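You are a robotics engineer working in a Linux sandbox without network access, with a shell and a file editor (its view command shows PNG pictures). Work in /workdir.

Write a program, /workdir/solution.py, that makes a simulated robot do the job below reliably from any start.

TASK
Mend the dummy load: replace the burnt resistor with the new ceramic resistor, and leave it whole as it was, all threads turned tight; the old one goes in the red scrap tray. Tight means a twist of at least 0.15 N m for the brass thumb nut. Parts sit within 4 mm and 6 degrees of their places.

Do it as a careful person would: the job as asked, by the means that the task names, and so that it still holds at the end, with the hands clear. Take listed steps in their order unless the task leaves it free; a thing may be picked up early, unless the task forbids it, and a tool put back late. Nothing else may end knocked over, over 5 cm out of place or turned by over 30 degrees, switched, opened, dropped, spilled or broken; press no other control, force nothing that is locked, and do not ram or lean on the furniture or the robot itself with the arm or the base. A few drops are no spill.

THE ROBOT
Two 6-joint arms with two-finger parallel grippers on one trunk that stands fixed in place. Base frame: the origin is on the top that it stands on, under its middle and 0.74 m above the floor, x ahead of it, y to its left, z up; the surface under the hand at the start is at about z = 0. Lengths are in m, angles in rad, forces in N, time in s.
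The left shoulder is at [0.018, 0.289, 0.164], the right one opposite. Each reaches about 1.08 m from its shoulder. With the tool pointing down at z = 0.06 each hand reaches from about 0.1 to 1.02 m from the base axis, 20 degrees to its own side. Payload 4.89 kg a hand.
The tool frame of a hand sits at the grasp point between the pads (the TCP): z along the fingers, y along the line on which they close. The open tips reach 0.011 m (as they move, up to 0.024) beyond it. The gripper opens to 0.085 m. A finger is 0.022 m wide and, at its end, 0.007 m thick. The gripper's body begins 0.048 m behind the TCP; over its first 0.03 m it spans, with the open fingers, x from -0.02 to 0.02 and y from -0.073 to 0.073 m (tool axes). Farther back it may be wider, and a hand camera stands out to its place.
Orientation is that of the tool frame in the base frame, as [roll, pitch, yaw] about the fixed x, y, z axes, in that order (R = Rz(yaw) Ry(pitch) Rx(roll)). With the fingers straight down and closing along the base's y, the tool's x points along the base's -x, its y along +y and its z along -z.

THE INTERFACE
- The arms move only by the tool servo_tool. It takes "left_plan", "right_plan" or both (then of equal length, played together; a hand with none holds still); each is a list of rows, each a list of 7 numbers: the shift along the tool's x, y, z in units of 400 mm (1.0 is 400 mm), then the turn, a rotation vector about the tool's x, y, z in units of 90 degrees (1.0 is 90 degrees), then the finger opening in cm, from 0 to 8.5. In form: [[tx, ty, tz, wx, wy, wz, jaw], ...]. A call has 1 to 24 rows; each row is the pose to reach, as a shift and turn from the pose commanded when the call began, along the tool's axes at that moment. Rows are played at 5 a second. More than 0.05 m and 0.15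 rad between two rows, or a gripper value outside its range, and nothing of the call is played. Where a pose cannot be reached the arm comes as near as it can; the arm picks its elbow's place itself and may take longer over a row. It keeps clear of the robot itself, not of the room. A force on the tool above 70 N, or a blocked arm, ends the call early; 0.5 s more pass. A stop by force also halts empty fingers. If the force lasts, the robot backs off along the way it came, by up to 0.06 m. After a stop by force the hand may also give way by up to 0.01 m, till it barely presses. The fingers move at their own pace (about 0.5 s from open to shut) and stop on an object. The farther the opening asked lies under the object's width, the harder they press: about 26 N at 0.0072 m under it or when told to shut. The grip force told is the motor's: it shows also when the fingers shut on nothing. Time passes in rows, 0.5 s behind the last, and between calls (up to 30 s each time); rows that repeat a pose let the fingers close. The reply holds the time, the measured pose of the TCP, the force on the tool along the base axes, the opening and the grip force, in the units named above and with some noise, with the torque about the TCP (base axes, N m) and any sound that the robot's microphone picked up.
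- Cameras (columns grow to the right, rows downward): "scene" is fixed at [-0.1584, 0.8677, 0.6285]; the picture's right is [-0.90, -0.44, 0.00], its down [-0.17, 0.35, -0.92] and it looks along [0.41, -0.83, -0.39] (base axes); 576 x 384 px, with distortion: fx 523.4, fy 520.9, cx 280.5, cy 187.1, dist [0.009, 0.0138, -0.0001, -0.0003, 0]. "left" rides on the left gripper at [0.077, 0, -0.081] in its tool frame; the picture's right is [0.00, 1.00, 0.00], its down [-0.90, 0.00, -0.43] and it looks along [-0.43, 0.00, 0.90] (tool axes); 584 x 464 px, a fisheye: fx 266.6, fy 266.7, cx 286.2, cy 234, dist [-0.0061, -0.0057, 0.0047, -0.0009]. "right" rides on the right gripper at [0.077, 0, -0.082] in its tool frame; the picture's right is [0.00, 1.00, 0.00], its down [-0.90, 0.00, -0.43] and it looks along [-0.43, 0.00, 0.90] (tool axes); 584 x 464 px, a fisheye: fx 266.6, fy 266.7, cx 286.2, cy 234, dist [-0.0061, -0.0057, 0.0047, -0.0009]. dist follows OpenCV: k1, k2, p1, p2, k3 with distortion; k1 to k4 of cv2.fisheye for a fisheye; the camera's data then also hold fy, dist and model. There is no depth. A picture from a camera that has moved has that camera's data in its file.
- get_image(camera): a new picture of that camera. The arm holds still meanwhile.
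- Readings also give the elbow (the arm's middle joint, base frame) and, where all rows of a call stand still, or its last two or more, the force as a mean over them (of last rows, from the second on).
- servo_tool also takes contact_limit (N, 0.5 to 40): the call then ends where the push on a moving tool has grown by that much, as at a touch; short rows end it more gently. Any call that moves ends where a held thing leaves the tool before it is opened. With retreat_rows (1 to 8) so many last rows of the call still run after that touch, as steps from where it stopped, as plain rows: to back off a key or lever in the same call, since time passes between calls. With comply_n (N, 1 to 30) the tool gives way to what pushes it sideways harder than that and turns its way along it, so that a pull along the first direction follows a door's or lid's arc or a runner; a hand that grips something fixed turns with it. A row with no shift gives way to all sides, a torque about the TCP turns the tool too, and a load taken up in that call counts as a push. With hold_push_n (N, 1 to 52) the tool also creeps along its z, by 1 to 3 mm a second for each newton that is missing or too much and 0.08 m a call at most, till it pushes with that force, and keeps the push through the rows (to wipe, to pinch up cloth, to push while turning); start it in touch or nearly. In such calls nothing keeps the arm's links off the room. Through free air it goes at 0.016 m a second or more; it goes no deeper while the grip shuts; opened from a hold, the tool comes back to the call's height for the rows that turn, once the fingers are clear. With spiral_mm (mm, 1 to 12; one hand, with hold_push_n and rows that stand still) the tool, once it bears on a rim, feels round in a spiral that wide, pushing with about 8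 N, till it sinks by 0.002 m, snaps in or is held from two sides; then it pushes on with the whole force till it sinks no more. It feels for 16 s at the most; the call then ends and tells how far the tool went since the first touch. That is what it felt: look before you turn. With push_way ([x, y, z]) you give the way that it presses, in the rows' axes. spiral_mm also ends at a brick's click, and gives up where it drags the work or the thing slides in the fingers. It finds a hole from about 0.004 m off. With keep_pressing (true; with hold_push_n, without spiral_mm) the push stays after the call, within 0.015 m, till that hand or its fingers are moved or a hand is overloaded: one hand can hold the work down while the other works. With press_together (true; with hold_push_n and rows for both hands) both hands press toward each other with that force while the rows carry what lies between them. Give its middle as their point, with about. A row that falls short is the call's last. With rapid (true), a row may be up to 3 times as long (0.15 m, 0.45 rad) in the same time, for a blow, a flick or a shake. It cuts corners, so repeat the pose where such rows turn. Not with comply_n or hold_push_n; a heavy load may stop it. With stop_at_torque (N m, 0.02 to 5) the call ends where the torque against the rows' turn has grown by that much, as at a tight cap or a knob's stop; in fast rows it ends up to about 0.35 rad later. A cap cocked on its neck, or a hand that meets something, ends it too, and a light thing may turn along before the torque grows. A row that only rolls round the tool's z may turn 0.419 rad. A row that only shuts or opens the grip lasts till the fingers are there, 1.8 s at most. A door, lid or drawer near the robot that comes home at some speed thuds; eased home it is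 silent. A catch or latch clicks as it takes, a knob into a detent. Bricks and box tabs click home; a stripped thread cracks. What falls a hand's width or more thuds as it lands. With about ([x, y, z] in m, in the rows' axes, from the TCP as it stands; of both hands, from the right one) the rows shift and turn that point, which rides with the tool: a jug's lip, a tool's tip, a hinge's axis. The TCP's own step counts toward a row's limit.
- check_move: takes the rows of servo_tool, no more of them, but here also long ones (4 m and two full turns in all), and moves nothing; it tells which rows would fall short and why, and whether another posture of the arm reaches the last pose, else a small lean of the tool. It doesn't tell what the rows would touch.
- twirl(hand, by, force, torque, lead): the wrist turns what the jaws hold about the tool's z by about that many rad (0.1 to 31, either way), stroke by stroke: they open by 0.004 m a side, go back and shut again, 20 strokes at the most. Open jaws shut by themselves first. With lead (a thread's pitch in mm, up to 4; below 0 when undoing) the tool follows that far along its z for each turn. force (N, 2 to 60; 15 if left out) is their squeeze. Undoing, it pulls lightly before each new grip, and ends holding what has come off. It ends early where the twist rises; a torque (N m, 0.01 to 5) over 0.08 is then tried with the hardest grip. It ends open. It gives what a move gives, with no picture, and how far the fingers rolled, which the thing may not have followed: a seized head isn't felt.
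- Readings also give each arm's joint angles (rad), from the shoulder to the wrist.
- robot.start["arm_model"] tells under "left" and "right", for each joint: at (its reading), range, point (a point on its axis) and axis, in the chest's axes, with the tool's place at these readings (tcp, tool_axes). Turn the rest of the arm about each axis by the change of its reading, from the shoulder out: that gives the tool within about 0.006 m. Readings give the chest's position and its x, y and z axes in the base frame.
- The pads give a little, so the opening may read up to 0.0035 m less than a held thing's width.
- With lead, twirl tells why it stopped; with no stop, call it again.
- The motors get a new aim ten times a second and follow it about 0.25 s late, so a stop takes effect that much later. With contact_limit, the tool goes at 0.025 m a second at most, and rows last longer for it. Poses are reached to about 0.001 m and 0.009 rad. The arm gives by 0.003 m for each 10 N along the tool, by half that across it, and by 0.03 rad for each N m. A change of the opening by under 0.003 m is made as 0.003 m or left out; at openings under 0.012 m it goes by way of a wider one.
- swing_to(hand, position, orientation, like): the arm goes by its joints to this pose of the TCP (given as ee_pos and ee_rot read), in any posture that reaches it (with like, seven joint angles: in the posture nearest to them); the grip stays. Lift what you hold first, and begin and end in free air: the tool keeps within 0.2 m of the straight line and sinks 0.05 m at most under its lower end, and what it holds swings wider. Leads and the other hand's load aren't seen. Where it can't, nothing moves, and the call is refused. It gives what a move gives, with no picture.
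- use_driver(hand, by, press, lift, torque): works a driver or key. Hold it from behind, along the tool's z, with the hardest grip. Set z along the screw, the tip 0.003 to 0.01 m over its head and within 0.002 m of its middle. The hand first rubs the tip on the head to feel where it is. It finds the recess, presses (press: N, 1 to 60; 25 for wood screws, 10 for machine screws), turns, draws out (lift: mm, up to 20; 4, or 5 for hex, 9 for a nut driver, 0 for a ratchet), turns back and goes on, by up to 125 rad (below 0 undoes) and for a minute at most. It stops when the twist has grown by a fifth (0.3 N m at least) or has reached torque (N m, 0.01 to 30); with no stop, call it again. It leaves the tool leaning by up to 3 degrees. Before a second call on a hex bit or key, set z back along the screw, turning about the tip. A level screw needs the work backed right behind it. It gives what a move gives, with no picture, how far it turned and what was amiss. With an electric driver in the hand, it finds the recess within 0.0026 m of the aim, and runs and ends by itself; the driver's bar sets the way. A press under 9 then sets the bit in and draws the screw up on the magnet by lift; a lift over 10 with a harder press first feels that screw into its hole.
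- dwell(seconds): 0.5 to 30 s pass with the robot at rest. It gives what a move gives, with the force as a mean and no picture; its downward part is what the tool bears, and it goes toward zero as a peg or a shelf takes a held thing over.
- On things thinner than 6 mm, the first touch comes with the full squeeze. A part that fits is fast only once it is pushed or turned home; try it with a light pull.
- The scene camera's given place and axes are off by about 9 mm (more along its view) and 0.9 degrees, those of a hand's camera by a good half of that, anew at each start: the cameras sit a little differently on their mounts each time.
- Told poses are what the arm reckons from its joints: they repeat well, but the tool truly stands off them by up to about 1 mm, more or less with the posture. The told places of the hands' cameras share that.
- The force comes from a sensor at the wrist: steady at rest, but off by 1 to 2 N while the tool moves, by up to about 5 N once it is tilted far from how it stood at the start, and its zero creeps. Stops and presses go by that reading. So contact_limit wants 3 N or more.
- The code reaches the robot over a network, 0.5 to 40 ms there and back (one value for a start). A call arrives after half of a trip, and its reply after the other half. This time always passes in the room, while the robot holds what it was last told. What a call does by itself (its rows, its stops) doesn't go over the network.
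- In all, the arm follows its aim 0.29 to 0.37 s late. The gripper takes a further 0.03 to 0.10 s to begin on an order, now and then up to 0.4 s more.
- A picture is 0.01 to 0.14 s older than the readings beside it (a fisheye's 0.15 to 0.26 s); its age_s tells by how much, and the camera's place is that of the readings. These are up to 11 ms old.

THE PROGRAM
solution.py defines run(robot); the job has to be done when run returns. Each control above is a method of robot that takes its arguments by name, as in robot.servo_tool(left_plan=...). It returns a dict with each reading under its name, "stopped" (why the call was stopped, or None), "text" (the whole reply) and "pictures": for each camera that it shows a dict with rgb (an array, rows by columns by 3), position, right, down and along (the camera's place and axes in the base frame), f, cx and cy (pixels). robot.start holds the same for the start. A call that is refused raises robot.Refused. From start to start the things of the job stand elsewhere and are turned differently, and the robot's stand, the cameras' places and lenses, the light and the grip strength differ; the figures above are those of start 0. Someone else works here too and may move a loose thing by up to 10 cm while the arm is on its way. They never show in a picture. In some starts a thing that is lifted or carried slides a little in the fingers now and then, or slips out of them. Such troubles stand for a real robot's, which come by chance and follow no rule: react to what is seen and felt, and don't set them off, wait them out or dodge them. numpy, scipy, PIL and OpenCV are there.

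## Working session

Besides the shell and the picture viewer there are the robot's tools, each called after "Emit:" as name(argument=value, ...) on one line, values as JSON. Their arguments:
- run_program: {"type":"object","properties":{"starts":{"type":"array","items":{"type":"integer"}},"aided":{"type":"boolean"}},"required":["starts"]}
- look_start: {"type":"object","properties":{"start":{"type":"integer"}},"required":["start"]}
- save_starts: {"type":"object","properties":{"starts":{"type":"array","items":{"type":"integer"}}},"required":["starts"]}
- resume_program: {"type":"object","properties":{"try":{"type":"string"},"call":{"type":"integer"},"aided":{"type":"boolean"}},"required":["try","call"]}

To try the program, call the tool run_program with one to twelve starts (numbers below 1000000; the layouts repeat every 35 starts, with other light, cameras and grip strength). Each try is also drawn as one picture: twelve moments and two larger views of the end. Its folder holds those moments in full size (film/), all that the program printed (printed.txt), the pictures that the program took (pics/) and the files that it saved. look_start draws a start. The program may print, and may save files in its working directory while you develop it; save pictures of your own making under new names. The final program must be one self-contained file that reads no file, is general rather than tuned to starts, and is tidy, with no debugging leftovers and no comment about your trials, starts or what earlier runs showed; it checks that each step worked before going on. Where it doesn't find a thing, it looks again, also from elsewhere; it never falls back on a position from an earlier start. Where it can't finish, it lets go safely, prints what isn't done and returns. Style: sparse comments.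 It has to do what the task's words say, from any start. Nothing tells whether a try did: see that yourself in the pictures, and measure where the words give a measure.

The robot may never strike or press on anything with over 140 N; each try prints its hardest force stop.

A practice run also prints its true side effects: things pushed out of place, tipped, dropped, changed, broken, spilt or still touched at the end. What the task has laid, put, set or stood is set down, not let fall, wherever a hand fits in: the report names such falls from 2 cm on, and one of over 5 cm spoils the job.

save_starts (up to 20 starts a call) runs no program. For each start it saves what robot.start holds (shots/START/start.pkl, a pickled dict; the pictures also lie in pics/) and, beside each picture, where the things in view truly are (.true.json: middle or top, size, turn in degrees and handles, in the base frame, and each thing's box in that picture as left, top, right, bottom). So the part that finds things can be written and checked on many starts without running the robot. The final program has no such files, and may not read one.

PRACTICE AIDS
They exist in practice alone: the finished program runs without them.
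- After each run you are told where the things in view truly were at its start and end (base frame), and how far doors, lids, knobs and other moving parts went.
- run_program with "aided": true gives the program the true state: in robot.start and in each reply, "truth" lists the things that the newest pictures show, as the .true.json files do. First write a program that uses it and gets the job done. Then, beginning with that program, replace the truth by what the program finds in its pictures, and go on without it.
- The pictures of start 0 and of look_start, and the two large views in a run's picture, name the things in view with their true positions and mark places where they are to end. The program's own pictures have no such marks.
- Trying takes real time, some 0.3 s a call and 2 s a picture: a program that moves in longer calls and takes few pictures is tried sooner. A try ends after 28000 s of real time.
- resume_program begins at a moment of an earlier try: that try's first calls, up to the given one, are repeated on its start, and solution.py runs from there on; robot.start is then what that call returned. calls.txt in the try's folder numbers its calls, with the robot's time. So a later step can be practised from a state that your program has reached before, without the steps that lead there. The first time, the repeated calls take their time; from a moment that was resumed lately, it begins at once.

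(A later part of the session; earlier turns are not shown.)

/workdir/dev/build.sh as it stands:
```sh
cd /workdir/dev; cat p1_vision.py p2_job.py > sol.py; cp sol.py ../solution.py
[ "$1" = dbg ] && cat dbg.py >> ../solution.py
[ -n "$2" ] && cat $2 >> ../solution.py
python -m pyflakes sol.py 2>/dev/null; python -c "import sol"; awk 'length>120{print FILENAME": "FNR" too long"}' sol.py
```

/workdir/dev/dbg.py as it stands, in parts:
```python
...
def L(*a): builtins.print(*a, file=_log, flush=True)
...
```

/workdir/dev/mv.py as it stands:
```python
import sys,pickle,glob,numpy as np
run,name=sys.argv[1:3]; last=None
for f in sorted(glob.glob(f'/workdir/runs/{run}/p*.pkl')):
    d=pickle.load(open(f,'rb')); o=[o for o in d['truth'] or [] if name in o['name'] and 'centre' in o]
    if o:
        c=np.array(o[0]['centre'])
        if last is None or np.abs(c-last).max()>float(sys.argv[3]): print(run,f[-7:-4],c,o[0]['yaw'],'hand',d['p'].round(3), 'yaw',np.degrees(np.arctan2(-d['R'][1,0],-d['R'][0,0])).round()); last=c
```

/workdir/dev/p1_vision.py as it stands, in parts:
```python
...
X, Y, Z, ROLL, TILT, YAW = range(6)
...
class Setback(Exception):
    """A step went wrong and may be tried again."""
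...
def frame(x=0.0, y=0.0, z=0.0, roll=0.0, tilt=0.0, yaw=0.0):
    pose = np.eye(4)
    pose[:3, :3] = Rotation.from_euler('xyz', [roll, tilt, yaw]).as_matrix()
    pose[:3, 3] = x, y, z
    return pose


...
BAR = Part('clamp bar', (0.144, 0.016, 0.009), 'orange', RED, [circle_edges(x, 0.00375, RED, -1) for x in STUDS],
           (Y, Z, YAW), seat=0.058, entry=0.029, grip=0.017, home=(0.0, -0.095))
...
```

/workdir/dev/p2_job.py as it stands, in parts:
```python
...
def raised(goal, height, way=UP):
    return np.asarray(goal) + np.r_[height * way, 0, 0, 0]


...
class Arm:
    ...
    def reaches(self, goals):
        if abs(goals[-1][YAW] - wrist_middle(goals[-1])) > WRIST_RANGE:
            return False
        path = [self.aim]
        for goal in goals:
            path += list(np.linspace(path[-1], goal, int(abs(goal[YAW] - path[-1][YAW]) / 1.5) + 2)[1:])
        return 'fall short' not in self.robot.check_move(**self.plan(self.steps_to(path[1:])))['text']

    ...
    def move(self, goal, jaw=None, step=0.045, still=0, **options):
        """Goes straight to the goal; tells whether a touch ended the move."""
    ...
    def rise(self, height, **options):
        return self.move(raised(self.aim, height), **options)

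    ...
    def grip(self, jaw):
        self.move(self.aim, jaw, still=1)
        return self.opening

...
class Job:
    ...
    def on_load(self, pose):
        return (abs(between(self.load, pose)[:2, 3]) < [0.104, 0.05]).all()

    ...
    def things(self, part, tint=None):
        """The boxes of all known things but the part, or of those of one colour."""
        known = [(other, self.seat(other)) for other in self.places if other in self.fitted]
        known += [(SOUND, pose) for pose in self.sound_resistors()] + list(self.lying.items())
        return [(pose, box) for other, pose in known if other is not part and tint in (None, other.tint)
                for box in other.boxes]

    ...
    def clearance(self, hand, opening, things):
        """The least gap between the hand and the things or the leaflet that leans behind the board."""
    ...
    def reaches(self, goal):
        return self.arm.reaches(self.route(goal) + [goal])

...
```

```bash
cd /workdir && cat dev/p1_vision.py
```

```text
"""Mend the dummy load with the right hand, guided by that hand's camera and force sensor."""
from collections import namedtuple
from contextlib import suppress
from functools import lru_cache, partial
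from itertools import chain, islice, product

import cv2
import numpy as np
from scipy.optimize import least_squares
from scipy.spatial.transform import Rotation

HAND, IDLE_HAND = 'right', 'left'
FLIP = np.array([-1.0, 1.0, -1.0])      # tool axes to hand axes: z up, the camera on the -x side
SHOULDER = np.array([0.018, -0.289])
CAMERA_BACK = 0.077
WRIST_RANGE = 2.88

BOARD_Z = 0.01
BOARD_TINT = np.array([-0.37, -0.16])   # log(R/G), log(B/G)
STUDS = (-0.064, 0.064)
POCKETS = (-0.038, 0.0, 0.038)
STUD_TOP = 0.078
TRAY_FLOOR = 0.004
THREAD = 0.006
PITCH = 0.001
NUT_HEAD = 0.01
TIGHT, TIGHT_ENOUGH = 0.24, 0.19
LOOK_HEIGHT = 0.125
SPARE_OPENING = 0.012
EMPTY = 0.005
DRAG = 0.035
LOW_CARRY = 0.035
CELL = 0.004
ATTEMPTS = 7
WIDEST_HOLD = 0.07

RED, YELLOW, LIGHT = (1, -1, 0), (1, 0, -1), (0.33, 0.34, 0.33)
AXES = np.eye(3)
UP = AXES[2]
X, Y, Z, ROLL, TILT, YAW = range(6)
FLAT = (X, Y, YAW)

# A way to hold a part: the hand's pose in the part's axes, the width held, and the part's pose when it is put down.
Hold = namedtuple('Hold', 'grasp width stance')


class Setback(Exception):
    """A step went wrong and may be tried again."""


class OutOfReach(Setback):
    """The arm fell short of its goal."""


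def frame(x=0.0, y=0.0, z=0.0, roll=0.0, tilt=0.0, yaw=0.0):
    pose = np.eye(4)
    pose[:3, :3] = Rotation.from_euler('xyz', [roll, tilt, yaw]).as_matrix()
    pose[:3, 3] = x, y, z
    return pose


def placed(axes, point):
    pose = np.eye(4)
    pose[:3, :3], pose[:3, 3] = axes, point
    return pose


def numbers(pose):
    return np.r_[pose[:3, 3], Rotation.from_matrix(pose[:3, :3]).as_euler('xyz')]


def between(first, second):
    return np.linalg.inv(first) @ second


def carry(pose, points):
    return np.asarray(points, float) @ pose[:3, :3].T + pose[:3, 3]


def heading(pose):
    return np.arctan2(pose[1, 0], pose[0, 0])


def lean(pose):
    return np.arccos(np.clip(pose[2, 2], -1, 1))


def level(pose, z=None):
    return frame(*pose[:2, 3], pose[2, 3] if z is None else z, yaw=heading(pose))


def turned_near(pose, yaw):
    """The same place, turned by half turns to the heading nearest to yaw."""
    return pose @ frame(yaw=yaw + wrap(heading(pose) - yaw, np.pi) - heading(pose))


def turn_between(first, second):
    return Rotation.from_matrix(between(first, second)[:3, :3]).magnitude()


def unit(vector):
    return vector / np.linalg.norm(vector)


def apart(first, second):
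    return np.linalg.norm(first[:2, 3] - second[:2, 3])


def wrap(angle, period=2 * np.pi):
    return (angle + period / 2) % period - period / 2


def ramp(value, low, high):
    return np.clip((value - low) / (high - low), 0, 1)


def lattice(xs, ys, z):
    return np.stack(np.broadcast_arrays(np.asarray(xs)[:, None], np.asarray(ys)[None, :], z), -1)


def finger_reach(opening):
    return np.interp(opening, [0.025, 0.04, 0.056, 0.07, 0.085], [0.0235, 0.0225, 0.02, 0.017, 0.011])


# An edge sample is a row of six vectors: point, tangent, way out, two face normals, colour weights.
def edge_rows(points, *vectors):
    return np.stack(np.broadcast_arrays(points, *[np.asarray(v, float) for v in vectors]), 1)


def box_edges(box, colour, step=0.002):
    middle, half, rows = np.array(box[:3]), np.array(box[3:]), []
    for k in range(3):
        i, j = (k + 1) % 3, (k + 2) % 3
        count = max(1, int(2 * half[k] / step) - 1)
        line = middle + np.outer((np.arange(count) - (count - 1) / 2) * step, AXES[k])
        for a in (AXES[i], -AXES[i]):
            for b in (AXES[j], -AXES[j]):
                rows.append(edge_rows(line + (a + b) * half, AXES[k], a + b, a, b, colour))
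    return np.vstack(rows)


def rectangle_edges(middle, half, colour, sense=1, step=0.002):
    """A level rectangle that is always seen from above; sense -1 makes it a hole."""
    rows = []
    for k in range(2):
        count = max(1, int(2 * half[k] / step - 0.5))
        line = middle + np.outer((np.arange(count) - (count - 1) / 2) * step, AXES[k])
        for way in (AXES[1 - k], -AXES[1 - k]):
            rows.append(edge_rows(line + way * half[1 - k], AXES[k], sense * way, UP, -UP, colour))
    return np.vstack(rows)


def circle(count):
    angle = np.arange(count) * 2 * np.pi / count
    return np.stack([np.cos(angle), np.sin(angle), 0 * angle], 1)


def circle_edges(x, radius, colour, sense=1):
    radial = circle(int(radius * 5000) + 5)
    return edge_rows(radial * radius + [x, 0, 0], np.cross(UP, radial), sense * radial, UP, -UP, colour)


def drum_edges(radius, half, colour):
    radial = circle(24)
    along = np.cross(UP, radial)
    rims = [edge_rows(radial * radius + way * half, along, radial + way, radial, way, colour) for way in (UP, -UP)]
    sides = [edge_rows(radial * radius + UP * z, UP, radial, radial + along / 7.6, radial - along / 7.6, colour)
             for z in (-0.6 * half, 0, 0.6 * half)]
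    return np.vstack(rims + sides)


class Part:
    """A thing's model. Its origin is the middle of its top face; the fingers close along its y."""

    def __init__(self, name, size, tint, outline=RED, marks=(), free=(),
                 seat=0.0, entry=0.0, grip=0.012, home=(0.0, 0.0), boxes=()):
        self.name, self.size, self.tint, self.round = name, np.array(size), tint, outline is None
        self.free = free        # the axes on which one picture tells its place in the fingers
        self.box = np.r_[0, 0, -size[2] / 2, self.size / 2]
        self.boxes = np.array(boxes or [self.box])
        self.edges = np.vstack(([box_edges(self.box, outline)] if outline else []) + list(marks))
        self.seat = seat        # the height of its top in the load
        self.entry = entry      # how far over the seat the studs or the pocket begin to guide it
        self.grip = grip        # the height of the grasp point over its top
        self.home = home        # where it is best put by, in the load's axes
        self.hold = Hold(frame(z=grip), size[Y], frame(z=size[Z]))
        if self.round:
            self.middle, self.shape = -UP * NUT_HEAD / 2, drum_edges(size[X] / 2, NUT_HEAD / 2, YELLOW)
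            self.hull = np.vstack([self.shape[:, 0] + self.middle, circle(8) * 0.006 - UP * size[Z]])
        else:
            self.middle, self.shape = self.box[:3], box_edges(np.r_[0, 0, 0, self.size / 2], RED, sum(size) / 28)
            self.hull = np.vstack([self.shape[:, 0], list(product(*zip(-self.box[3:], self.box[3:])))]) + self.middle

    def bottom(self, pose):
        return carry(pose, self.hull)[:, Z].min()

    def top(self, pose):
        return carry(pose, self.hull)[:, Z].max()

    def centre(self, pose):
        return pose @ frame(*self.middle)

    def twins(self, pose):
        """The poses in which the part has the same outline."""
        steps = 4 if abs(self.size[X] - self.size[Z]) < 0.002 else 2
        return [self.centre(pose) @ frame(tilt=2 * np.pi * k / steps) @ frame(*-self.middle, yaw=yaw)
                for k in range(steps) for yaw in (0, np.pi)]

    def stance(self, up, closing):
        """The pose in which it stands over the origin with one axis up and another along y."""
        pose = placed([np.cross(closing, up), closing, up], 0) @ frame(*-self.middle)
        return frame(z=-self.bottom(pose)) @ pose

    def turns_to_right(self, up):
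        """How many quarter turns in the fingers it takes to stand it upright."""
        if abs(up[Z]) > 0.7:
            return 0 if up[Z] > 0 else 2
        return 1 if abs(unit(np.cross(UP, up))) @ self.size < WIDEST_HOLD else 2


NUT_RIM = circle_edges(0, 0.0123, YELLOW)
SLOTS = np.vstack([rectangle_edges((0.008 * k - 0.044, y, 0), (0.0015, 0.007), LIGHT, -1, 0.003)
                   for k in range(12) for y in (-0.015, 0.015)])
NUTS = [Part(f'{which} thumb nut', (0.0245, 0.0245, 0.014), 'brass', None,
             [NUT_RIM, circle_edges(0, 0.003, (0.6, 0.4, 0), -1)], (Y, Z), seat=0.076, entry=0.01, home=home)
        for which, home in (('right', (-0.064, 0.108)), ('left', (0.064, 0.108)))]
NUT = NUTS[0]
HOOD = Part('hood', (0.158, 0.056, 0.03), 'pale', RED, [SLOTS] + [circle_edges(x, 0.004, LIGHT, -1) for x in STUDS],
            (X, Y, Z, YAW), seat=0.062, entry=0.018, grip=0.0, home=(0.185, 0.0))
BAR = Part('clamp bar', (0.144, 0.016, 0.009), 'orange', RED, [circle_edges(x, 0.00375, RED, -1) for x in STUDS],
           (Y, Z, YAW), seat=0.058, entry=0.029, grip=0.017, home=(0.0, -0.095))
RESISTOR = Part('new resistor', (0.016, 0.04, 0.017), 'white', (1, -0.6, 0), seat=0.049, entry=0.005, home=(-0.15, 0))
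BURNT = Part('burnt resistor', (0.016, 0.04, 0.017), 'brown', (0.5, -1, 0), seat=0.049, entry=0.005, home=(-0.15, 0))
SOUND = Part('sound resistor', RESISTOR.size, 'pale')
TRAY = Part('scrap tray', (0.076, 0.086, 0.024), 'red', boxes=[
    wall for k in (-1, 1) for wall in ((0.036 * k, 0, -0.012, 0.002, 0.043, 0.012),
                                       (0, 0.041 * k, -0.012, 0.038, 0.002, 0.012))])
SINK = Part('dummy load', (0.17, 0.096, 0.032), 'solid', seat=0.032, boxes=[
    (0, 0, -0.016, 0.085, 0.048, 0.016), (0, 0, 0.002, 0.05, 0.024, 0.0025),
    *[(x, 0, 0.023, 0.003, 0.003, 0.023) for x in STUDS]])
SOCKET = Part('socket', (0.208, 0.026, 0.024), 'pale', seat=0.032)

# The load's origin lies on the board under its middle, with x through the studs.
BOARD_BOX = np.array([0, 0.01, -0.025, 0.3, 0.14, 0.025])
FRAMES = np.vstack([rectangle_edges((x, 0, 0.0367), (0.0113, 0.0234), (1, 0.3, -1)) for x in POCKETS])


def crosses(eye, points, boxes):
    """Tells for each point whether a box lies between it and the eye."""
    if len(boxes) == 0:
        return np.zeros(len(points), bool)
    boxes = np.asarray(boxes, float)[None]
    way = (points - eye)[:, None] + 1e-12
    low, high = (boxes[..., :3] - boxes[..., 3:] - eye) / way, (boxes[..., :3] + boxes[..., 3:] - eye) / way
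    enter, leave = np.minimum(low, high).max(2), np.maximum(low, high).min(2)
    return ((enter < leave) & (enter < 1)).any(1)


class Camera:
    """What is learnt about the hand camera: its offset on the mount and its colour balance."""

    def __init__(self):
        self.lever = None       # from the grasp point to the camera, in the camera's axes
        self.offset = np.eye(4)
        self.gain = np.ones(3, np.float32)

    def balance(self, view):
        rgb = view.smooth[view.tint('board') > 0.5] / self.gain
        if len(rgb) > 3000:
            red, blue = np.exp(BOARD_TINT - np.median(np.log(rgb[:, ::2] / rgb[:, 1:2]), 0))
            self.gain = np.array([red, 1, blue], np.float32) * 100 / np.median(rgb[:, 1])


class View:
    """One fisheye picture with the hand's pose and opening."""

    def __init__(self, picture, camera, hand, opening):
        self.picture, self.camera, self.hand, self.opening = picture, camera, hand, opening
        self.rgb = picture['rgb'].astype(np.float32) * camera.gain
        self.smooth = cv2.GaussianBlur(self.rgb, (0, 0), 0.9)
        left, _, right = np.linalg.svd(np.array([picture[k] for k in ('right', 'down', 'along')]).T)
        axes, self.mount = left @ right, np.eye(4)
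        if camera.lever is None:
            camera.lever = (picture['position'] - hand[:3, 3]) @ axes
        self.mount[:3, :3], self.mount[:3, 3] = axes, hand[:3, 3] + axes @ camera.lever

    @property
    def eye(self):
        return (self.mount @ self.camera.offset)[:3, 3]

    def project(self, points):
        pose, lens = self.mount @ self.camera.offset, self.picture
        local = (points - pose[:3, 3]) @ pose[:3, :3]
        radius = np.hypot(local[..., 0], local[..., 1]) + 1e-12
        angle = np.arctan2(radius, local[..., 2])
        scale = angle * np.polyval(np.r_[np.asarray(lens['dist'])[::-1], 1], angle ** 2) / radius
        return local[..., :2] * scale[..., None] * [lens['f'], lens['fy']] + [lens['cx'], lens['cy']]

    def sees(self, points):
        pixel, lens = self.project(points), self.picture
        inside = (pixel > 4).all(-1) & (pixel < np.array(self.rgb.shape[1::-1]) - 5).all(-1)
        inside &= np.linalg.norm(pixel - [lens['cx'], lens['cy']], axis=-1) < 1.05 * lens['f']
        half, tip = self.opening / 2 - 0.001, finger_reach(self.opening) + 0.002
        fingers = [(0, side * (half + 0.05), 0.05 - tip, 0.013, 0.05, 0.05) for side in (-1, 1)]
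        to_hand = np.linalg.inv(self.hand)
        hidden = crosses(carry(to_hand, self.eye), carry(to_hand, points).reshape(-1, 3),
                         fingers + [(0, 0, 0.08, 0.025, 0.1, 0.035)])
        return inside & ~hidden.reshape(inside.shape)

    def sample(self, image, points):
        pixel = self.project(points).astype(np.float32)
        return cv2.remap(image, pixel[..., 0], pixel[..., 1], cv2.INTER_LINEAR)

    def tint(self, name):
        """How well each pixel fits a colour, from 0 to 1."""
        rgb = self.smooth + 2
        red, blue, light = np.log(rgb[..., 0] / rgb[..., 1]), np.log(rgb[..., 2] / rgb[..., 1]), rgb[..., 1]
        shade = ramp(light, 55, 40)
        return {
            'board': lambda: ramp(red, -0.23, -0.31) * ramp(blue, 0.02, -0.04) * ramp(light, 15, 25),
            'green': lambda: ramp(red, -0.1, -0.18) * ramp(light, 12, 22),
            'glare': lambda: ramp(blue, -0.06, -0.14) * ramp(self.smooth[..., 0] / self.camera.gain[0], 230, 248),
            'brass': lambda: (ramp(red, 0.48, 0.38) * ramp(red + 0.25 * ramp(blue, -0.5, -0.75), -0.08, 0.02)
                              * np.maximum(ramp(blue, -0.36, -0.56), self.tint('glare'))),
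            'orange': lambda: ramp(red, 0.25, 0.4) * ramp(red + 2 * blue, 0.4, 0.2),
            'red': lambda: ramp(red, 0.4, 0.6) * ramp(red + 2 * blue, 0.2, 0.4),
            'pale': lambda: ramp(abs(red), 0.17, 0.11) * ramp(abs(blue), 0.25, 0.15) * ramp(light, 36, 54),
            'white': lambda: self.tint('pale') * np.maximum(ramp(blue, 0.04, 0.01), ramp(light, 65, 80)),
            'brown': lambda: (ramp(red - blue, -0.02, 0.06) * ramp(red + 0.12 * shade, -0.12, -0.02)
                              * ramp(red, 0.4, 0.3) * ramp(blue + 0.25 * shade, -0.36, -0.26) * ramp(light, 100, 80)),
            'solid': lambda: 1 - self.tint('green'),
        }[name]().astype(np.float32)

    def cover(self, things):
        """Marks the pixels that the things take up."""
        mask = np.zeros(self.rgb.shape[:2], np.uint8)
        for pose, box in things:
            pixels = self.project(carry(pose, box_edges(box, RED, 0.004)[:, 0])).round().astype(np.int32)
            cv2.fillConvexPoly(mask, cv2.convexHull(pixels), 1)
        return cv2.dilate(mask, np.ones((3, 3)))

    def find_edges(self, edges, pose, reach, blinds=()):
        """Looks across each visible edge for the steepest step in its colour, within reach pixels."""
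        eye = carry(np.linalg.inv(pose), self.eye)
        facing = np.einsum('nkj,nj->nk', edges[:, 3:5], eye - edges[:, 0]) > 0
        edges = edges[facing[:, 0] != facing[:, 1]]
        edges = edges[self.sees(carry(pose, edges[:, 0])) & ~crosses(eye, edges[:, 0], blinds)]
        if len(edges) == 0:
            return np.zeros((0, 3)), np.zeros((0, 2)), np.zeros((0, 2)), np.zeros(0, bool)
        pixel, ahead, out = (self.project(carry(pose, edges[:, 0] + 1e-4 * way))
                             for way in (0, edges[:, 1], edges[:, 2]))
        along = (ahead - pixel) / (np.linalg.norm(ahead - pixel, axis=1, keepdims=True) + 1e-12)
        normal = along[:, ::-1] * [1, -1]
        normal *= np.sign(((out - pixel) * normal).sum(1, keepdims=True))
        steps = np.arange(-reach - 1.5, reach + 1.6, 0.5)
        profile = 0
        for aside in (-1, 0, 1):
            spots = ((pixel + aside * along)[:, None] + steps[:, None] * normal[:, None]).astype(np.float32)
            colours = cv2.remap(self.rgb, spots[..., 0], spots[..., 1], cv2.INTER_CUBIC)
            profile = profile + np.einsum('nsc,nc->ns', colours, edges[:, 5]) / 3
        drop = profile[:, :-4] + profile[:, 1:-3] - profile[:, 3:-1] - profile[:, 4:]
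        best, rows = drop[:, 1:-1].argmax(1) + 1, np.arange(len(edges))
        before, peak, after = (drop[rows, best + k] for k in (-1, 0, 1))
        shift = steps[best + 2] + 0.25 * np.clip((before - after) / (before - 2 * peak + after - 1e-6), -2, 2)
        return edges[:, 0], pixel + shift[:, None] * normal, normal, peak > 12


def fit(views, edges, pose, free=FLAT, reaches=(5, 3, 2, 1.5), blinds=(), calibrate=False):
    """Moves the pose along its free axes till the edges lie on the pictures; gives it and the share that does."""
    camera, free, share = views[0].camera, list(free), 0.0
    for reach in reaches:
        found = [view.find_edges(edges, pose, reach, blinds) for view in views]
        if sum(strong.sum() for *_, strong in found) < 12:
            return pose, 0.0
        offset = camera.offset

        def moved(values):
            change = np.zeros(6)
            change[free] = values[1:len(free) + 1]
            if calibrate:
                camera.offset = offset @ frame(*values[-6:])
            return pose @ frame(*change)

        def misses(values):
            trial = moved(values)
            gaps = [((view.project(carry(trial, points)) - pixel) * normal).sum(1)[strong]
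                    for view, (points, pixel, normal, strong) in zip(views, found)]
            return np.r_[np.concatenate(gaps) + 1000 * values[0], 2000 * values[0], 20 * values[1:]]

        result = least_squares(misses, np.zeros(1 + len(free) + 6 * calibrate), loss='cauchy',
                               f_scale=reach / 4, x_scale='jac', max_nfev=15)
        pose = moved(result.x)
        share = (abs(result.fun[:-len(result.x)]) < 0.9).sum() / sum(len(points) for points, *_ in found)
    return pose, share


def mean_over(image, mask):
    return cv2.filter2D(image, -1, (mask / mask.sum()).astype(np.float32))


def candidates(view, part, z, ground='green', cell=0.002):
    """Poses at height z where the part's colour fills its outline, with the ground around it; best first."""
    size = part.size
    xs, ys = (np.arange(-reach, reach, cell) + middle for reach, middle in zip((0.3, 0.46), view.eye))
    points = lattice(xs, ys, z)
    seen = view.sees(points)
    own = view.sample(view.tint(part.tint), points) * seen
    around = view.sample(view.tint(ground), points) * seen if ground else 1 - own
    span = int((np.hypot(*size[:2]) / 2 + 0.016) / cell)
    grid = lattice(*[np.arange(-span, span + 1) * cell] * 2, 0.0)
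    best, turn = np.full(own.shape, -1.0), np.zeros(own.shape)
    for yaw in [0.0] if part.round else np.linspace(0, np.pi, 36, endpoint=False):
        local = abs(carry(frame(yaw=-yaw), grid)[..., :2])
        beyond = local - size[:2] / 2
        gap = np.linalg.norm(local, axis=-1) - size[0] / 2 if part.round else beyond.max(-1)
        ring, ends = (gap > 0.003) & (gap < 0.012), beyond[..., 0] > beyond[..., 1]
        score = mean_over(own, ramp(gap, 0, -cell)) * np.minimum(mean_over(around, ring & ends),
                                                                 mean_over(around, ring & ~ends))
        turn[score > best] = yaw
        best = np.maximum(best, score)
    found = []
    while len(found) < 5 and best.max() > 0.3:
        i, j = np.unravel_index(best.argmax(), best.shape)
        found.append((frame(xs[i], ys[j], z, yaw=turn[i, j]), best[i, j]))
        best[np.hypot(*(points[..., :2] - points[i, j, :2]).transpose(2, 0, 1)) < max(size[:2]) * 0.8] = 0
    return found


def calibrate(views, hood):
    """Finds the camera's offset and the hood's pose together: first by the nuts, then by the slots."""
    camera, sightings = views[0].camera, []
    for view in views:
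        nuts = [pose for pose, _ in candidates(view, NUT, hood[2, 3] + 0.011, None)]
        for x in STUDS:
            stud = hood @ frame(x, 0, 0.011)
            near = [nut for nut in nuts if apart(nut, stud) < 0.03]
            rim = carry(stud, circle(8) * 0.018)
            if near and view.sees(rim).all():
                sightings.append((view, np.array([x, 0, 0.011]), view.project(near[0][:3, 3])))
    if len(sightings) < 6:
        return hood, 0.0
    offset = camera.offset

    def misses(values):
        camera.offset = offset @ frame(*values[3:])
        pose = hood @ frame(values[0], values[1], yaw=values[2])
        return np.concatenate([view.project(carry(pose, point)) - pixel for view, point, pixel in sightings])

    values = least_squares(misses, np.zeros(6), loss='soft_l1', x_scale='jac').x
    camera.offset = offset @ frame(*values[3:])
    hood = hood @ frame(values[0], values[1], yaw=values[2])
    return fit(views, SLOTS, hood, (X, Y, Z, YAW), (4, 3, 3, 2, 1.5, 1.5), calibrate=True)


def imprint(view, pose, margin=(0, 0)):
    """The print on a resistor's top face, with the shading taken out."""
    xs, ys = (np.arange(-half, half + 1) * 0.0004 for half in np.add((9, 37), margin))
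    patch = np.log(view.sample(view.rgb.mean(2), carry(pose, lattice(xs, ys, 0.0))) + 5)
    return patch - cv2.GaussianBlur(patch, (0, 0), 4)


def likeness(view, pose, sample, margin):
    return cv2.matchTemplate(imprint(view, pose, margin), sample, cv2.TM_CCOEFF_NORMED).max()


def outline_contrast(views, masks, part, axes, middles, depth):
    """For many poses at once: how well the part's outline has its colour just inside and none just outside."""
    rows, total = part.shape, 0
    for view, mask in zip(views, masks):
        eyes = np.einsum('nji,nj->ni', axes, view.eye - middles)
        facing = np.einsum('mkj,nj->nmk', rows[:, 3:5], eyes) > np.einsum('mkj,mj->mk', rows[:, 3:5], rows[:, 0])
        length = np.sqrt(1.001 - (eyes @ rows[:, 1].T) ** 2 / (eyes ** 2).sum(1)[:, None])
        weight = length * (facing[..., 0] != facing[..., 1])
        inner, outer = (view.sample(side, (rows[:, 0] + way * rows[:, 2]) @ axes.transpose(0, 2, 1) + middles[:, None])
                        for side, way in zip(mask, (-depth, depth)))
        total = total + (inner * (1.5 - outer) * weight).sum(1) / (weight.sum(1) + 1e-6) - 0.5
    return total / len(views)


def gaps_to(things, points):
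    """How far each point is from the nearest thing; a thing is a pose and a box in its axes."""
    gaps = np.ones(np.shape(points)[:-1])
    for pose, box in things:
        gaps = np.minimum(gaps, (abs((points - pose[:3, 3]) @ pose[:3, :3] - box[:3]) - box[3:]).max(-1))
    return gaps


def locate(views, part, guess, board, rivals):
    """Searches round the guess for the part in any posture, favouring flat ones; gives its pose and a score."""
    rng, count = np.random.default_rng(0), 800
    masks = [cv2.morphologyEx(view.tint(part.tint), cv2.MORPH_CLOSE, np.ones((5, 5)))
             * (1 - np.multiply.outer(np.float32([0.5, 1]), view.cover(rivals))) for view in views]
    cells = np.vstack([lattice(*(np.arange(-0.04, 0.04, 0.002) + middle for middle in guess[:2, 3]), board + z)
                       for z in np.arange(-0.006, 0.09, 0.002)])
    filled = np.mean([view.sample(cv2.GaussianBlur(mask[0], (0, 0), 300 * part.size.min()), cells)
                      for view, mask in zip(views, masks)], 0).astype(float)
    chance = (filled ** 8 * (gaps_to(rivals, cells) > 0) + 1e-12).ravel()
    middles = cells.reshape(-1, 3)[rng.choice(len(chance), count, p=chance / chance.sum())]
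    flat = np.ones(count, bool)
    axes = (Rotation.from_rotvec(np.outer(rng.uniform(0, 7, count), UP))
            * Rotation.create_group('O')[rng.integers(0, 24, count)]).as_matrix()
    levers = np.hypot(np.roll(part.size, 1), np.roll(part.size, 2)) / 2

    def merit(axes, middles):
        gap = middles[:, Z] + (axes[:, Z] @ part.shape[:, 0].T).min(1) - board
        unlikely = 0.05 * ramp(abs(gap), 0.003, 0.008) + ramp(gap, -0.012, -0.03) + (gaps_to(rivals, middles) < 0)
        return outline_contrast(views, soft, part, axes, middles, depth) - unlikely

    depths = np.geomspace(part.size.min() / 3, 0.001, 5)
    for count, depth, rounds in zip((100, 60, 30, 12, 4), depths, (25, 35, 50, 60, 75)):
        soft = [[cv2.GaussianBlur(side, (0, 0), 700 * depth) for side in mask] for mask in masks]
        scores = merit(axes, middles)
        order = np.argsort(-scores)
        kept = order[flat[order]][:count]
        order = np.r_[kept, order[:count]]
        axes, middles, scores, flat = axes[order], middles[order], scores[order], np.arange(len(order)) < len(kept)
        for _ in range(rounds):
            shape = (len(order), 6)
            change = rng.normal(size=shape) * (rng.random(shape) < 0.5) * rng.uniform(0, 1.5 * depth, (len(order), 1))
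            turn = change[:, 3:] / levers * np.where(flat[:, None], axes[:, Z].round(), 1)
            trial = axes @ Rotation.from_rotvec(turn).as_matrix(), middles + change[:, :3] * [1, 1, 2]
            merits = merit(*trial)
            better = merits > scores
            axes[better], middles[better], scores[better] = trial[0][better], trial[1][better], merits[better]
    best = (scores + 0.15 * flat).argmax()
    return placed(axes[best], middles[best]) @ frame(*-part.middle), scores[best]


def evidence(views, part, pose, board, label):
    """How much speaks for the part's top face being where this pose has it; 0.6 where nothing can be told."""
    if part not in (HOOD, RESISTOR, *NUTS):
        return pose[Z, Z]
    if part.round and abs(pose[Z, Z]) < 0.75:
        collar = carry(pose, circle(8) * 0.0035 - UP * (NUT_HEAD + 0.003))[None]
        return np.mean([view.sample(view.tint(part.tint), collar) for view in views])
    if pose[Z, Z] < 0.75:
        return 0.6
    if part is RESISTOR:
        return max(likeness(view, pose, label, (6, 8)) for view in views)
    if part is HOOD:
        return float(any(fit(views, SLOTS, pose @ frame(x), range(6))[1] > 0.6 for x in (0, -0.004)))
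    rim = fit(views, NUT_RIM, pose, (X, Y, Z))[0]
    return float(abs(rim[Z, 3] - board - NUT_HEAD) > 0.002)
```

```bash
cd /workdir && cat > dev/drops2.py <<'EOF'

# ---- deliberate tilted drops, to try the recovery
import warnings; warnings.simplefilter('ignore')
_rng = np.random.default_rng()
_travel = Job.travel
_state = dict(n=0, seen=set(), done=set())
_P = {'right thumb nut': .35, 'left thumb nut': .35, 'hood': 0, 'clamp bar': .6, 'new resistor': .8, 'burnt resistor': .3}
def _trav(self, goal, jaw=None):
    part, arm = self.held, self.arm
    if part and self.carrying is part.hold and _state['n'] < 3 and part.name not in _state['done'] and id(self.inside) not in _state['seen'] and np.linalg.norm((goal - arm.aim)[:2]) > 0.03:
        _state['seen'].add(id(self.inside)); _state.setdefault('keep', []).append(self.inside)
        if _rng.random() < _P[part.name]:
            route = self.route(goal)
            here = self.on_load(arm.pose)
            if here and self.on_load(frame(*goal)): return _travel(self, goal, jaw)
            _state['n'] += 1; _state['done'].add(part.name)
            if here:
                for p in route: arm.move(p, step=0.025)
            else:
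                arm.rise(0.035, step=0.025)
            back = arm.aim.copy()
            ok = False
            for sgn in _rng.permutation([1, -1]):
                g = arm.aim.copy(); g[Z] += 0.02
                if part is BAR: g[ROLL] += sgn * 1.05
                else: g[TILT] += 1.1
                if self.clearance(frame(*g), 0.03, self.things(part)) > 0.004 and arm.reaches([g]):
                    arm.rise(0.02); arm.move(g); ok = True; break
            arm.grip(arm.opening + 0.014); arm.rise(0.02); arm.move(raised(back, 0.04)); arm.grip(0.0)
            L('NOTE DROP', part.name, ok, arm.at[:3].round(3))
            raise Setback('dropped on purpose')
    return _travel(self, goal, jaw)
Job.travel = _trav
EOF
sh dev/build.sh dbg drops2.py; cat dev/n.sh
```

```text
# n.sh run from_regex count
awk -v p="$2" '$0~p{f=1} f' /workdir/runs/$1/log.txt | grep -E "^(NOTE|EXC|END)" | grep -v "NOTE twist" | head -${3:-30} | sed 's/ call=[0-9]*//; s/  */ /g' | cut -c1-150
```

Emit:
run_program(starts=[5,12,17,28], aided=true)

```text
start 5: the program ran to its end; ended at 1161 s after 963 calls; force stops 0; side effects: none; picture: runs/029_start5/film.png
truly, at the start (base frame, m): ceramic resistor middle [0.383, -0.025, 0.019], turned 76.0 degrees; grey vented hood middle [0.28, 0.08, 0.057], turned -90.0 degrees; brass thumb nut middle [0.28, 0.144, 0.079], turned -90.0 degrees; brass thumb nut middle [0.28, 0.016, 0.079], turned -90.0 degrees; red scrap tray top [0.205, -0.135, 0.014], turned -90.0 degrees; dummy load leaflet middle [0.54, 0.121, 0.133], turned -87.0 degrees; finned heat sink middle [0.28, 0.071, 0.049], turned -90.0 degrees; green job board middle [0.27, 0.08, 0.012], turned -90.0 degrees; red scrap tray middle [0.205, -0.135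, 0.022], turned -90.0 degrees
truly, at the end (base frame, m): ceramic resistor middle [0.28, 0.04, 0.051], turned -91.0 degrees; grey vented hood middle [0.28, 0.078, 0.057], turned -90.0 degrees; brass thumb nut middle [0.281, 0.143, 0.079], turned -114.0 degrees; brass thumb nut middle [0.28, 0.015, 0.079], turned -32.0 degrees; burnt resistor middle [0.207, -0.135, 0.022], turned 172.0 degrees; red scrap tray top [0.206, -0.135, 0.014], turned -90.0 degrees; finned heat sink middle [0.28, 0.07, 0.049], turned -91.0 degrees; green job board middle [0.271, 0.08, 0.012], turned -90.0 degrees; dummy load leaflet middle [0.54, 0.121, 0.133], turned -87.0 degrees; red scrap tray middle [0.206, -0.135, 0.022], turned -90.0 degrees
Setback: dropped on purpose.
Setback: dropped on purpose.
Setback: dropped on purpose.
The dummy load is mended.

start 12: the program ran to its end; ended at 552 s after 408 calls; force stops 0; side effects: none; picture: runs/029_start12/film.png
truly, at the start (base frame, m): ceramic resistor middle [0.445, -0.018, 0.019], turned 8.0 degrees; grey vented hood middle [0.33, 0.08, 0.057], turned -90.0 degrees; brass thumb nut middle [0.33, 0.144, 0.079], turned -90.0 degrees; brass thumb nut middle [0.33, 0.016, 0.079], turned -90.0 degrees; red scrap tray top [0.255, -0.135, 0.014], turned -90.0 degrees; dummy load leaflet middle [0.586, 0.109, 0.133], turned -93.0 degrees; finned heat sink middle [0.33, 0.071, 0.049], turned -90.0 degrees; green job board middle [0.32, 0.08, 0.012], turned -90.0 degrees; red scrap tray middle [0.255, -0.135, 0.022], turned -90.0 degrees
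truly, at the end (base frame, m): ceramic resistor middle [0.33, 0.117, 0.051], turned -90.0 degrees; ceramic resistor middle [0.33, 0.08, 0.051], turned -90.0 degrees; ceramic resistor middle [0.445, -0.018, 0.019], turned 8.0 degrees; orange clamp bar middle [0.475, 0.09, 0.005], turned -93.0 degrees; grey vented hood middle [0.33, 0.264, 0.025], turned -30.0 degrees; brass thumb nut middle [0.225, 0.24, 0.017], turned -90.0 degrees; brass thumb nut middle [0.226, 0.016, 0.017], turned -66.0 degrees; burnt resistor middle [0.33, 0.042, 0.051], turned -90.0 degrees; red scrap tray top [0.255, -0.135, 0.014], turned -90.0 degrees; dummy load leaflet middle [0.586, 0.109, 0.133], turned -93.0 degrees; finned heat sink middle [0.329, 0.071, 0.049], turned -90.0 degrees; green job board middle [0.32, 0.08, 0.012], turned -90.0 degrees; red scrap tray middle [0.255, -0.135, 0.022], turned -90.0 degrees; duster middle [0.302, 0.551, 0.018], its own corners [[0.232, 0.526, 0.001], [0.18, 0.578, 0.007], [0.45, 0.556, 0.001], [0.328, 0.436, 0.001]], 28% lying open
Setback: dropped on purpose.
Setback: dropped on purpose.
Setback: there is no room for the fingers at the clamp bar.
Setback: there is no room for the fingers at the clamp bar.
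Setback: there is no room for the fingers at the clamp bar.
Setback: there is no room for the fingers at the clamp bar.
Setback: there is no room for the fingers at the clamp bar.
Setback: there is no room for the fingers at the clamp bar.
Not done: taking the clamp bar off, finding the burnt resistor, scrapping the burnt resistor, fitting the new resistor, fitting the clamp bar, fitting the hood, putting the right thumb nut on, putting the left thumb nut on, tightening the right thumb nut, tightening the left thumb nut, checking the result.

start 17: the program ran to its end; ended at 1064 s after 819 calls; force stops 0; side effects: none; picture: runs/029_start17/film.png
truly, at the start (base frame, m): ceramic resistor middle [0.349, 0.143, 0.019], turned 64.0 degrees; grey vented hood middle [0.33, 0.03, 0.057], turned -90.0 degrees; brass thumb nut middle [0.33, 0.094, 0.079], turned -90.0 degrees; brass thumb nut middle [0.33, -0.034, 0.079], turned -90.0 degrees; red scrap tray top [0.255, -0.185, 0.014], turned -90.0 degrees; dummy load leaflet middle [0.596, 0.018, 0.133], turned -89.0 degrees
truly, at the end (base frame, m): ceramic resistor middle [0.33, -0.007, 0.051], turned -90.0 degrees; grey vented hood middle [0.33, 0.031, 0.057], turned -90.0 degrees; brass thumb nut middle [0.33, 0.095, 0.079], turned -104.0 degrees; brass thumb nut middle [0.33, -0.033, 0.079], turned -118.0 degrees; burnt resistor middle [0.256, -0.184, 0.023], turned 180.0 degrees; red scrap tray top [0.256, -0.184, 0.014], turned -90.0 degrees; finned heat sink middle [0.329, 0.022, 0.049], turned -90.0 degrees; green job board middle [0.321, 0.031, 0.012], turned -90.0 degrees; dummy load leaflet middle [0.596, 0.018, 0.133], turned -89.0 degrees; red scrap tray middle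 [0.256, -0.184, 0.022], turned -90.0 degrees
Setback: dropped on purpose.
Setback: dropped on purpose.
The dummy load is mended.

start 28: the program ran to its end; ended at 1069 s after 877 calls; force stops 0; side effects: none; picture: runs/029_start28/film.png
truly, at the start (base frame, m): ceramic resistor middle [0.383, -0.121, 0.019], turned -147.0 degrees; grey vented hood middle [0.28, 0.08, 0.057], turned -90.0 degrees; brass thumb nut middle [0.28, 0.144, 0.079], turned -90.0 degrees; brass thumb nut middle [0.28, 0.016, 0.079], turned -90.0 degrees; red scrap tray top [0.205, -0.135, 0.014], turned -90.0 degrees; dummy load leaflet middle [0.529, 0.119, 0.133], turned -89.0 degrees; finned heat sink middle [0.28, 0.071, 0.049], turned -90.0 degrees; green job board middle [0.27, 0.08, 0.012], turned -90.0 degrees
truly, at the end (base frame, m): ceramic resistor middle [0.28, 0.042, 0.051], turned -90.0 degrees; grey vented hood middle [0.28, 0.079, 0.057], turned -91.0 degrees; brass thumb nut middle [0.28, 0.143, 0.079], turned -107.0 degrees; brass thumb nut middle [0.28, 0.015, 0.079], turned -90.0 degrees; burnt resistor middle [0.205, -0.134, 0.022], turned 173.0 degrees; red scrap tray top [0.205, -0.135, 0.014], turned -90.0 degrees; finned heat sink middle [0.279, 0.07, 0.049], turned -90.0 degrees; green job board middle [0.27, 0.08, 0.012], turned -90.0 degrees; dummy load leaflet middle [0.529, 0.119, 0.133], turned -89.0 degrees; red scrap tray middle [0.205, -0.135, 0.022], turned -90.0 degrees
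Setback: dropped on purpose.
Setback: dropped on purpose.
Setback: dropped on purpose.
Setback: the right thumb nut was not between the fingers.
The dummy load is mended.
```

```bash
cd /workdir; for s in 5 12 17 28; do echo == $s; sh dev/n.sh 029_start$s . 400 | grep -E "DROP|rearrange|drag|EXC|down \(|END" | cut -c1-130 | head -40; python dev/mv.py 029_start$s leaflet 0.0015; done
```

```text
== 5
NOTE DROP right thumb nut True [0.18 0.02 0.17]
EXC Setback dropped on purpose
NOTE rearrange spare 0.012 width 0.0245 t=178 pic=20 [196.2 -3.1 38.8 -0. 0. 53.9]
NOTE rearrange spare 0.012 width 0.0245 t=219 pic=27 [176.3 32.3 38.8 0. 0. 87.8]
NOTE rearrange spare 0.012 width 0.0245 t=257 pic=33 [176.1 4.8 37.2 0. -30. -89.8]
NOTE DROP burnt resistor True [0.2 0.04 0.13]
EXC Setback dropped on purpose
NOTE rearrange spare 0.012 width 0.016 t=551 pic=63 [200.9 61.8 35.1 0. 0. 0.2]
NOTE down (0, 0) -0.1 F [-0.9 -0.5 0.8] t=694 pic=83 
NOTE down (0, 0) -0.5 F [-0.2 -0.5 1.4] t=752 pic=91 
NOTE down (0, 0) 0.2 F [-0.1 -0.9 0.8] t=801 pic=99 
NOTE down (0, 0) 0.2 F [-2.3 -1. 0.3] t=844 pic=107 
NOTE DROP left thumb nut False [0.18 0.14 0.11]
EXC Setback dropped on purpose
NOTE down (0, 0) -0.4 F [ 0.3 -1. 0. ] t=917 pic=121 
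END 1161.1 963 cpu 66.831356839
029_start5 001 [0.54  0.121 0.133] -87.0 hand [0.37 0.08 0.3 ] yaw -0.0
== 12
NOTE DROP left thumb nut True [0.23 0.14 0.17]
EXC Setback dropped on purpose
NOTE rearrange spare 0.012 width 0.0245 t=293 pic=22 [198. 131.5 36.8 -0. -30. -43.9]
NOTE DROP clamp bar True [0.42 0.09 0.17]
EXC Setback dropped on purpose
EXC Setback there is no room for the fingers at the clamp bar
EXC Setback there is no room for the fingers at the clamp bar
EXC Setback there is no room for the fingers at the clamp bar
EXC Setback there is no room for the fingers at the clamp bar
EXC Setback there is no room for the fingers at the clamp bar
EXC Setback there is no room for the fingers at the clamp bar
END 551.6 408 cpu 43.778569458
029_start12 001 [0.586 0.109 0.133] -93.0 hand [0.37 0.08 0.3 ] yaw 0.0
== 17
NOTE rearrange spare 0.012 width 0.04 t=405 pic=35 [351.1 146.8 36.9 0. 0. 64.1]
NOTE down (0, 0) -0.1 F [-0.4 -0.5 0.5] t=480 pic=43 
NOTE DROP clamp bar False [0.43 0.03 0.11]
EXC Setback dropped on purpose
NOTE down (0, 0) -0.5 F [-0.5 -0.5 0.4] t=577 pic=57 
NOTE down (0, 0) -0.2 F [-1.6 -0.5 0.9] t=626 pic=65 
NOTE down (0, 0) 0.1 F [ 2.8 -0.8 -1.9] t=665 pic=73 
NOTE DROP left thumb nut True [0.23 0.1 0.11]
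EXC Setback dropped on purpose
NOTE rearrange spare 0.012 width 0.0245 t=730 pic=87 [219. 101.5 37. -0. -30. -65.2]
NOTE down (0, 0) 7.6 F [-0.5 0. -1.2] t=798 pic=93 
NOTE down (0, 0) -0.1 F [-1.8 -0.8 -1.6] t=809 pic=94 
END 1064.0 819 cpu 50.50884256
029_start17 001 [0.596 0.018 0.133] -89.0 hand [0.37 0.08 0.3 ] yaw 0.0
== 28
NOTE DROP right thumb nut True [0.18 0.02 0.17]
EXC Setback dropped on purpose
NOTE DROP burnt resistor True [0.2 0.04 0.13]
EXC Setback dropped on purpose
NOTE rearrange spare 0.012 width 0.016 t=419 pic=44 [199.7 63.4 34.8 0. 0. 0.5]
NOTE down (0, 0) 0.0 F [-0.7 -0.5 0.7] t=555 pic=64 
NOTE DROP clamp bar False [0.38 0.08 0.11]
EXC Setback dropped on purpose
NOTE down (0, 0) -2.0 F [-1.7 -0.8 1.2] t=647 pic=78 
NOTE down (0, 0) -0.1 F [-1.6 -0.8 2.7] t=693 pic=86 
EXC Setback the right thumb nut was not between the fingers
NOTE down (0, 0) -0.3 F [-1.3 -1.2 0.6] t=762 pic=100 
NOTE down (0, 0) -0.5 F [-1.3 -0.6 1.1] t=804 pic=108 
END 1069.1 877 cpu 58.527669609
029_start28 001 [0.529 0.119 0.133] -89.0 hand [0.37 0.08 0.3 ] yaw -0.0
```

View /workdir/runs/029_start12/film.png

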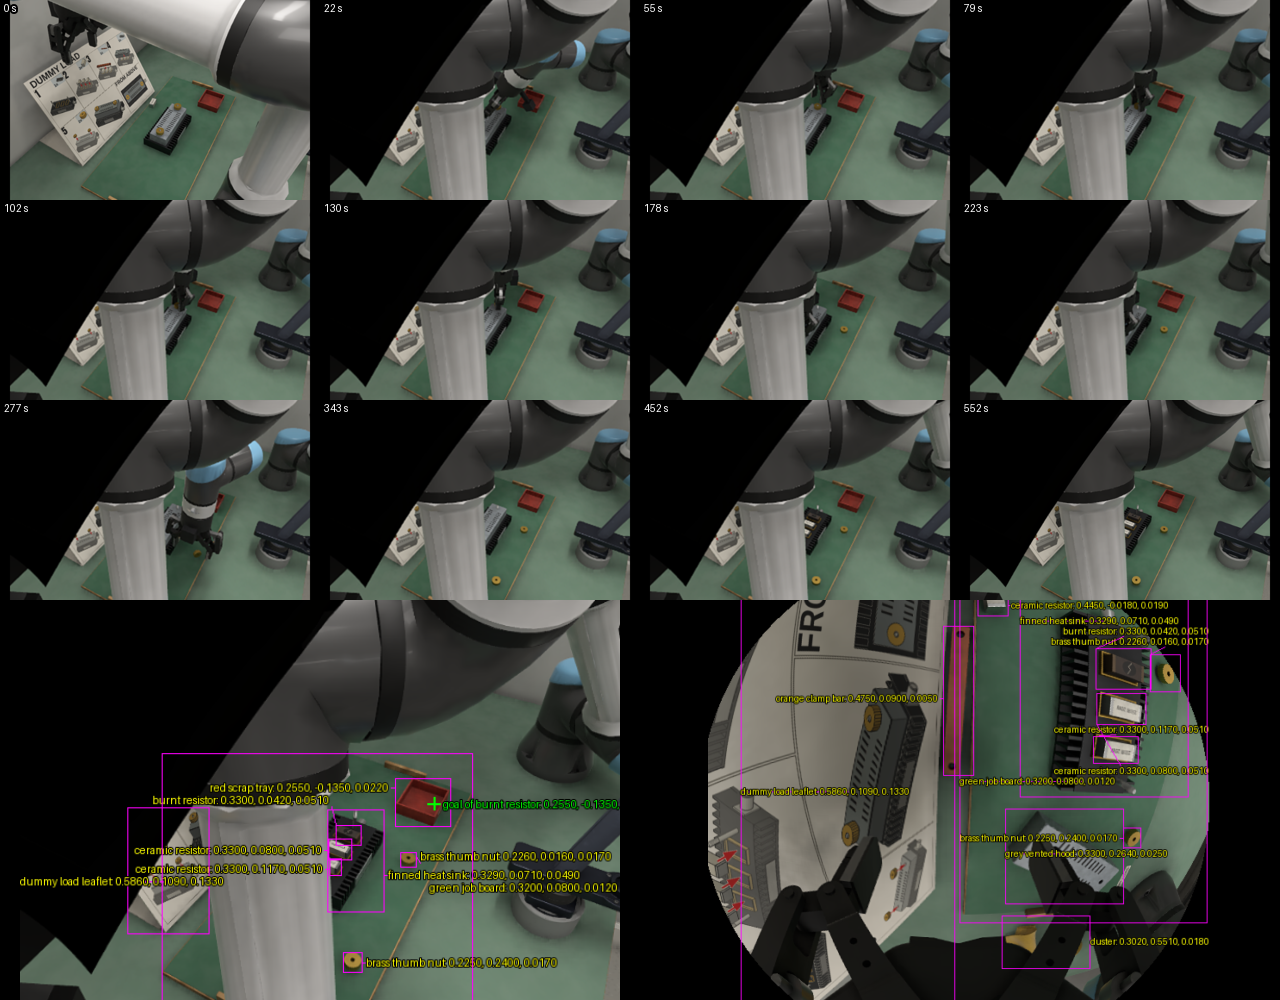

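```bash
cd /workdir
sh dev/build.sh dbg; tail -3 solution.py
```

```text
    try: _run(spy)
    except Exception: L(traceback.format_exc()); print('CRASH', traceback.format_exc()[-120:])
    L('END', spy.t, spy.n, 'cpu', time.process_time())
```

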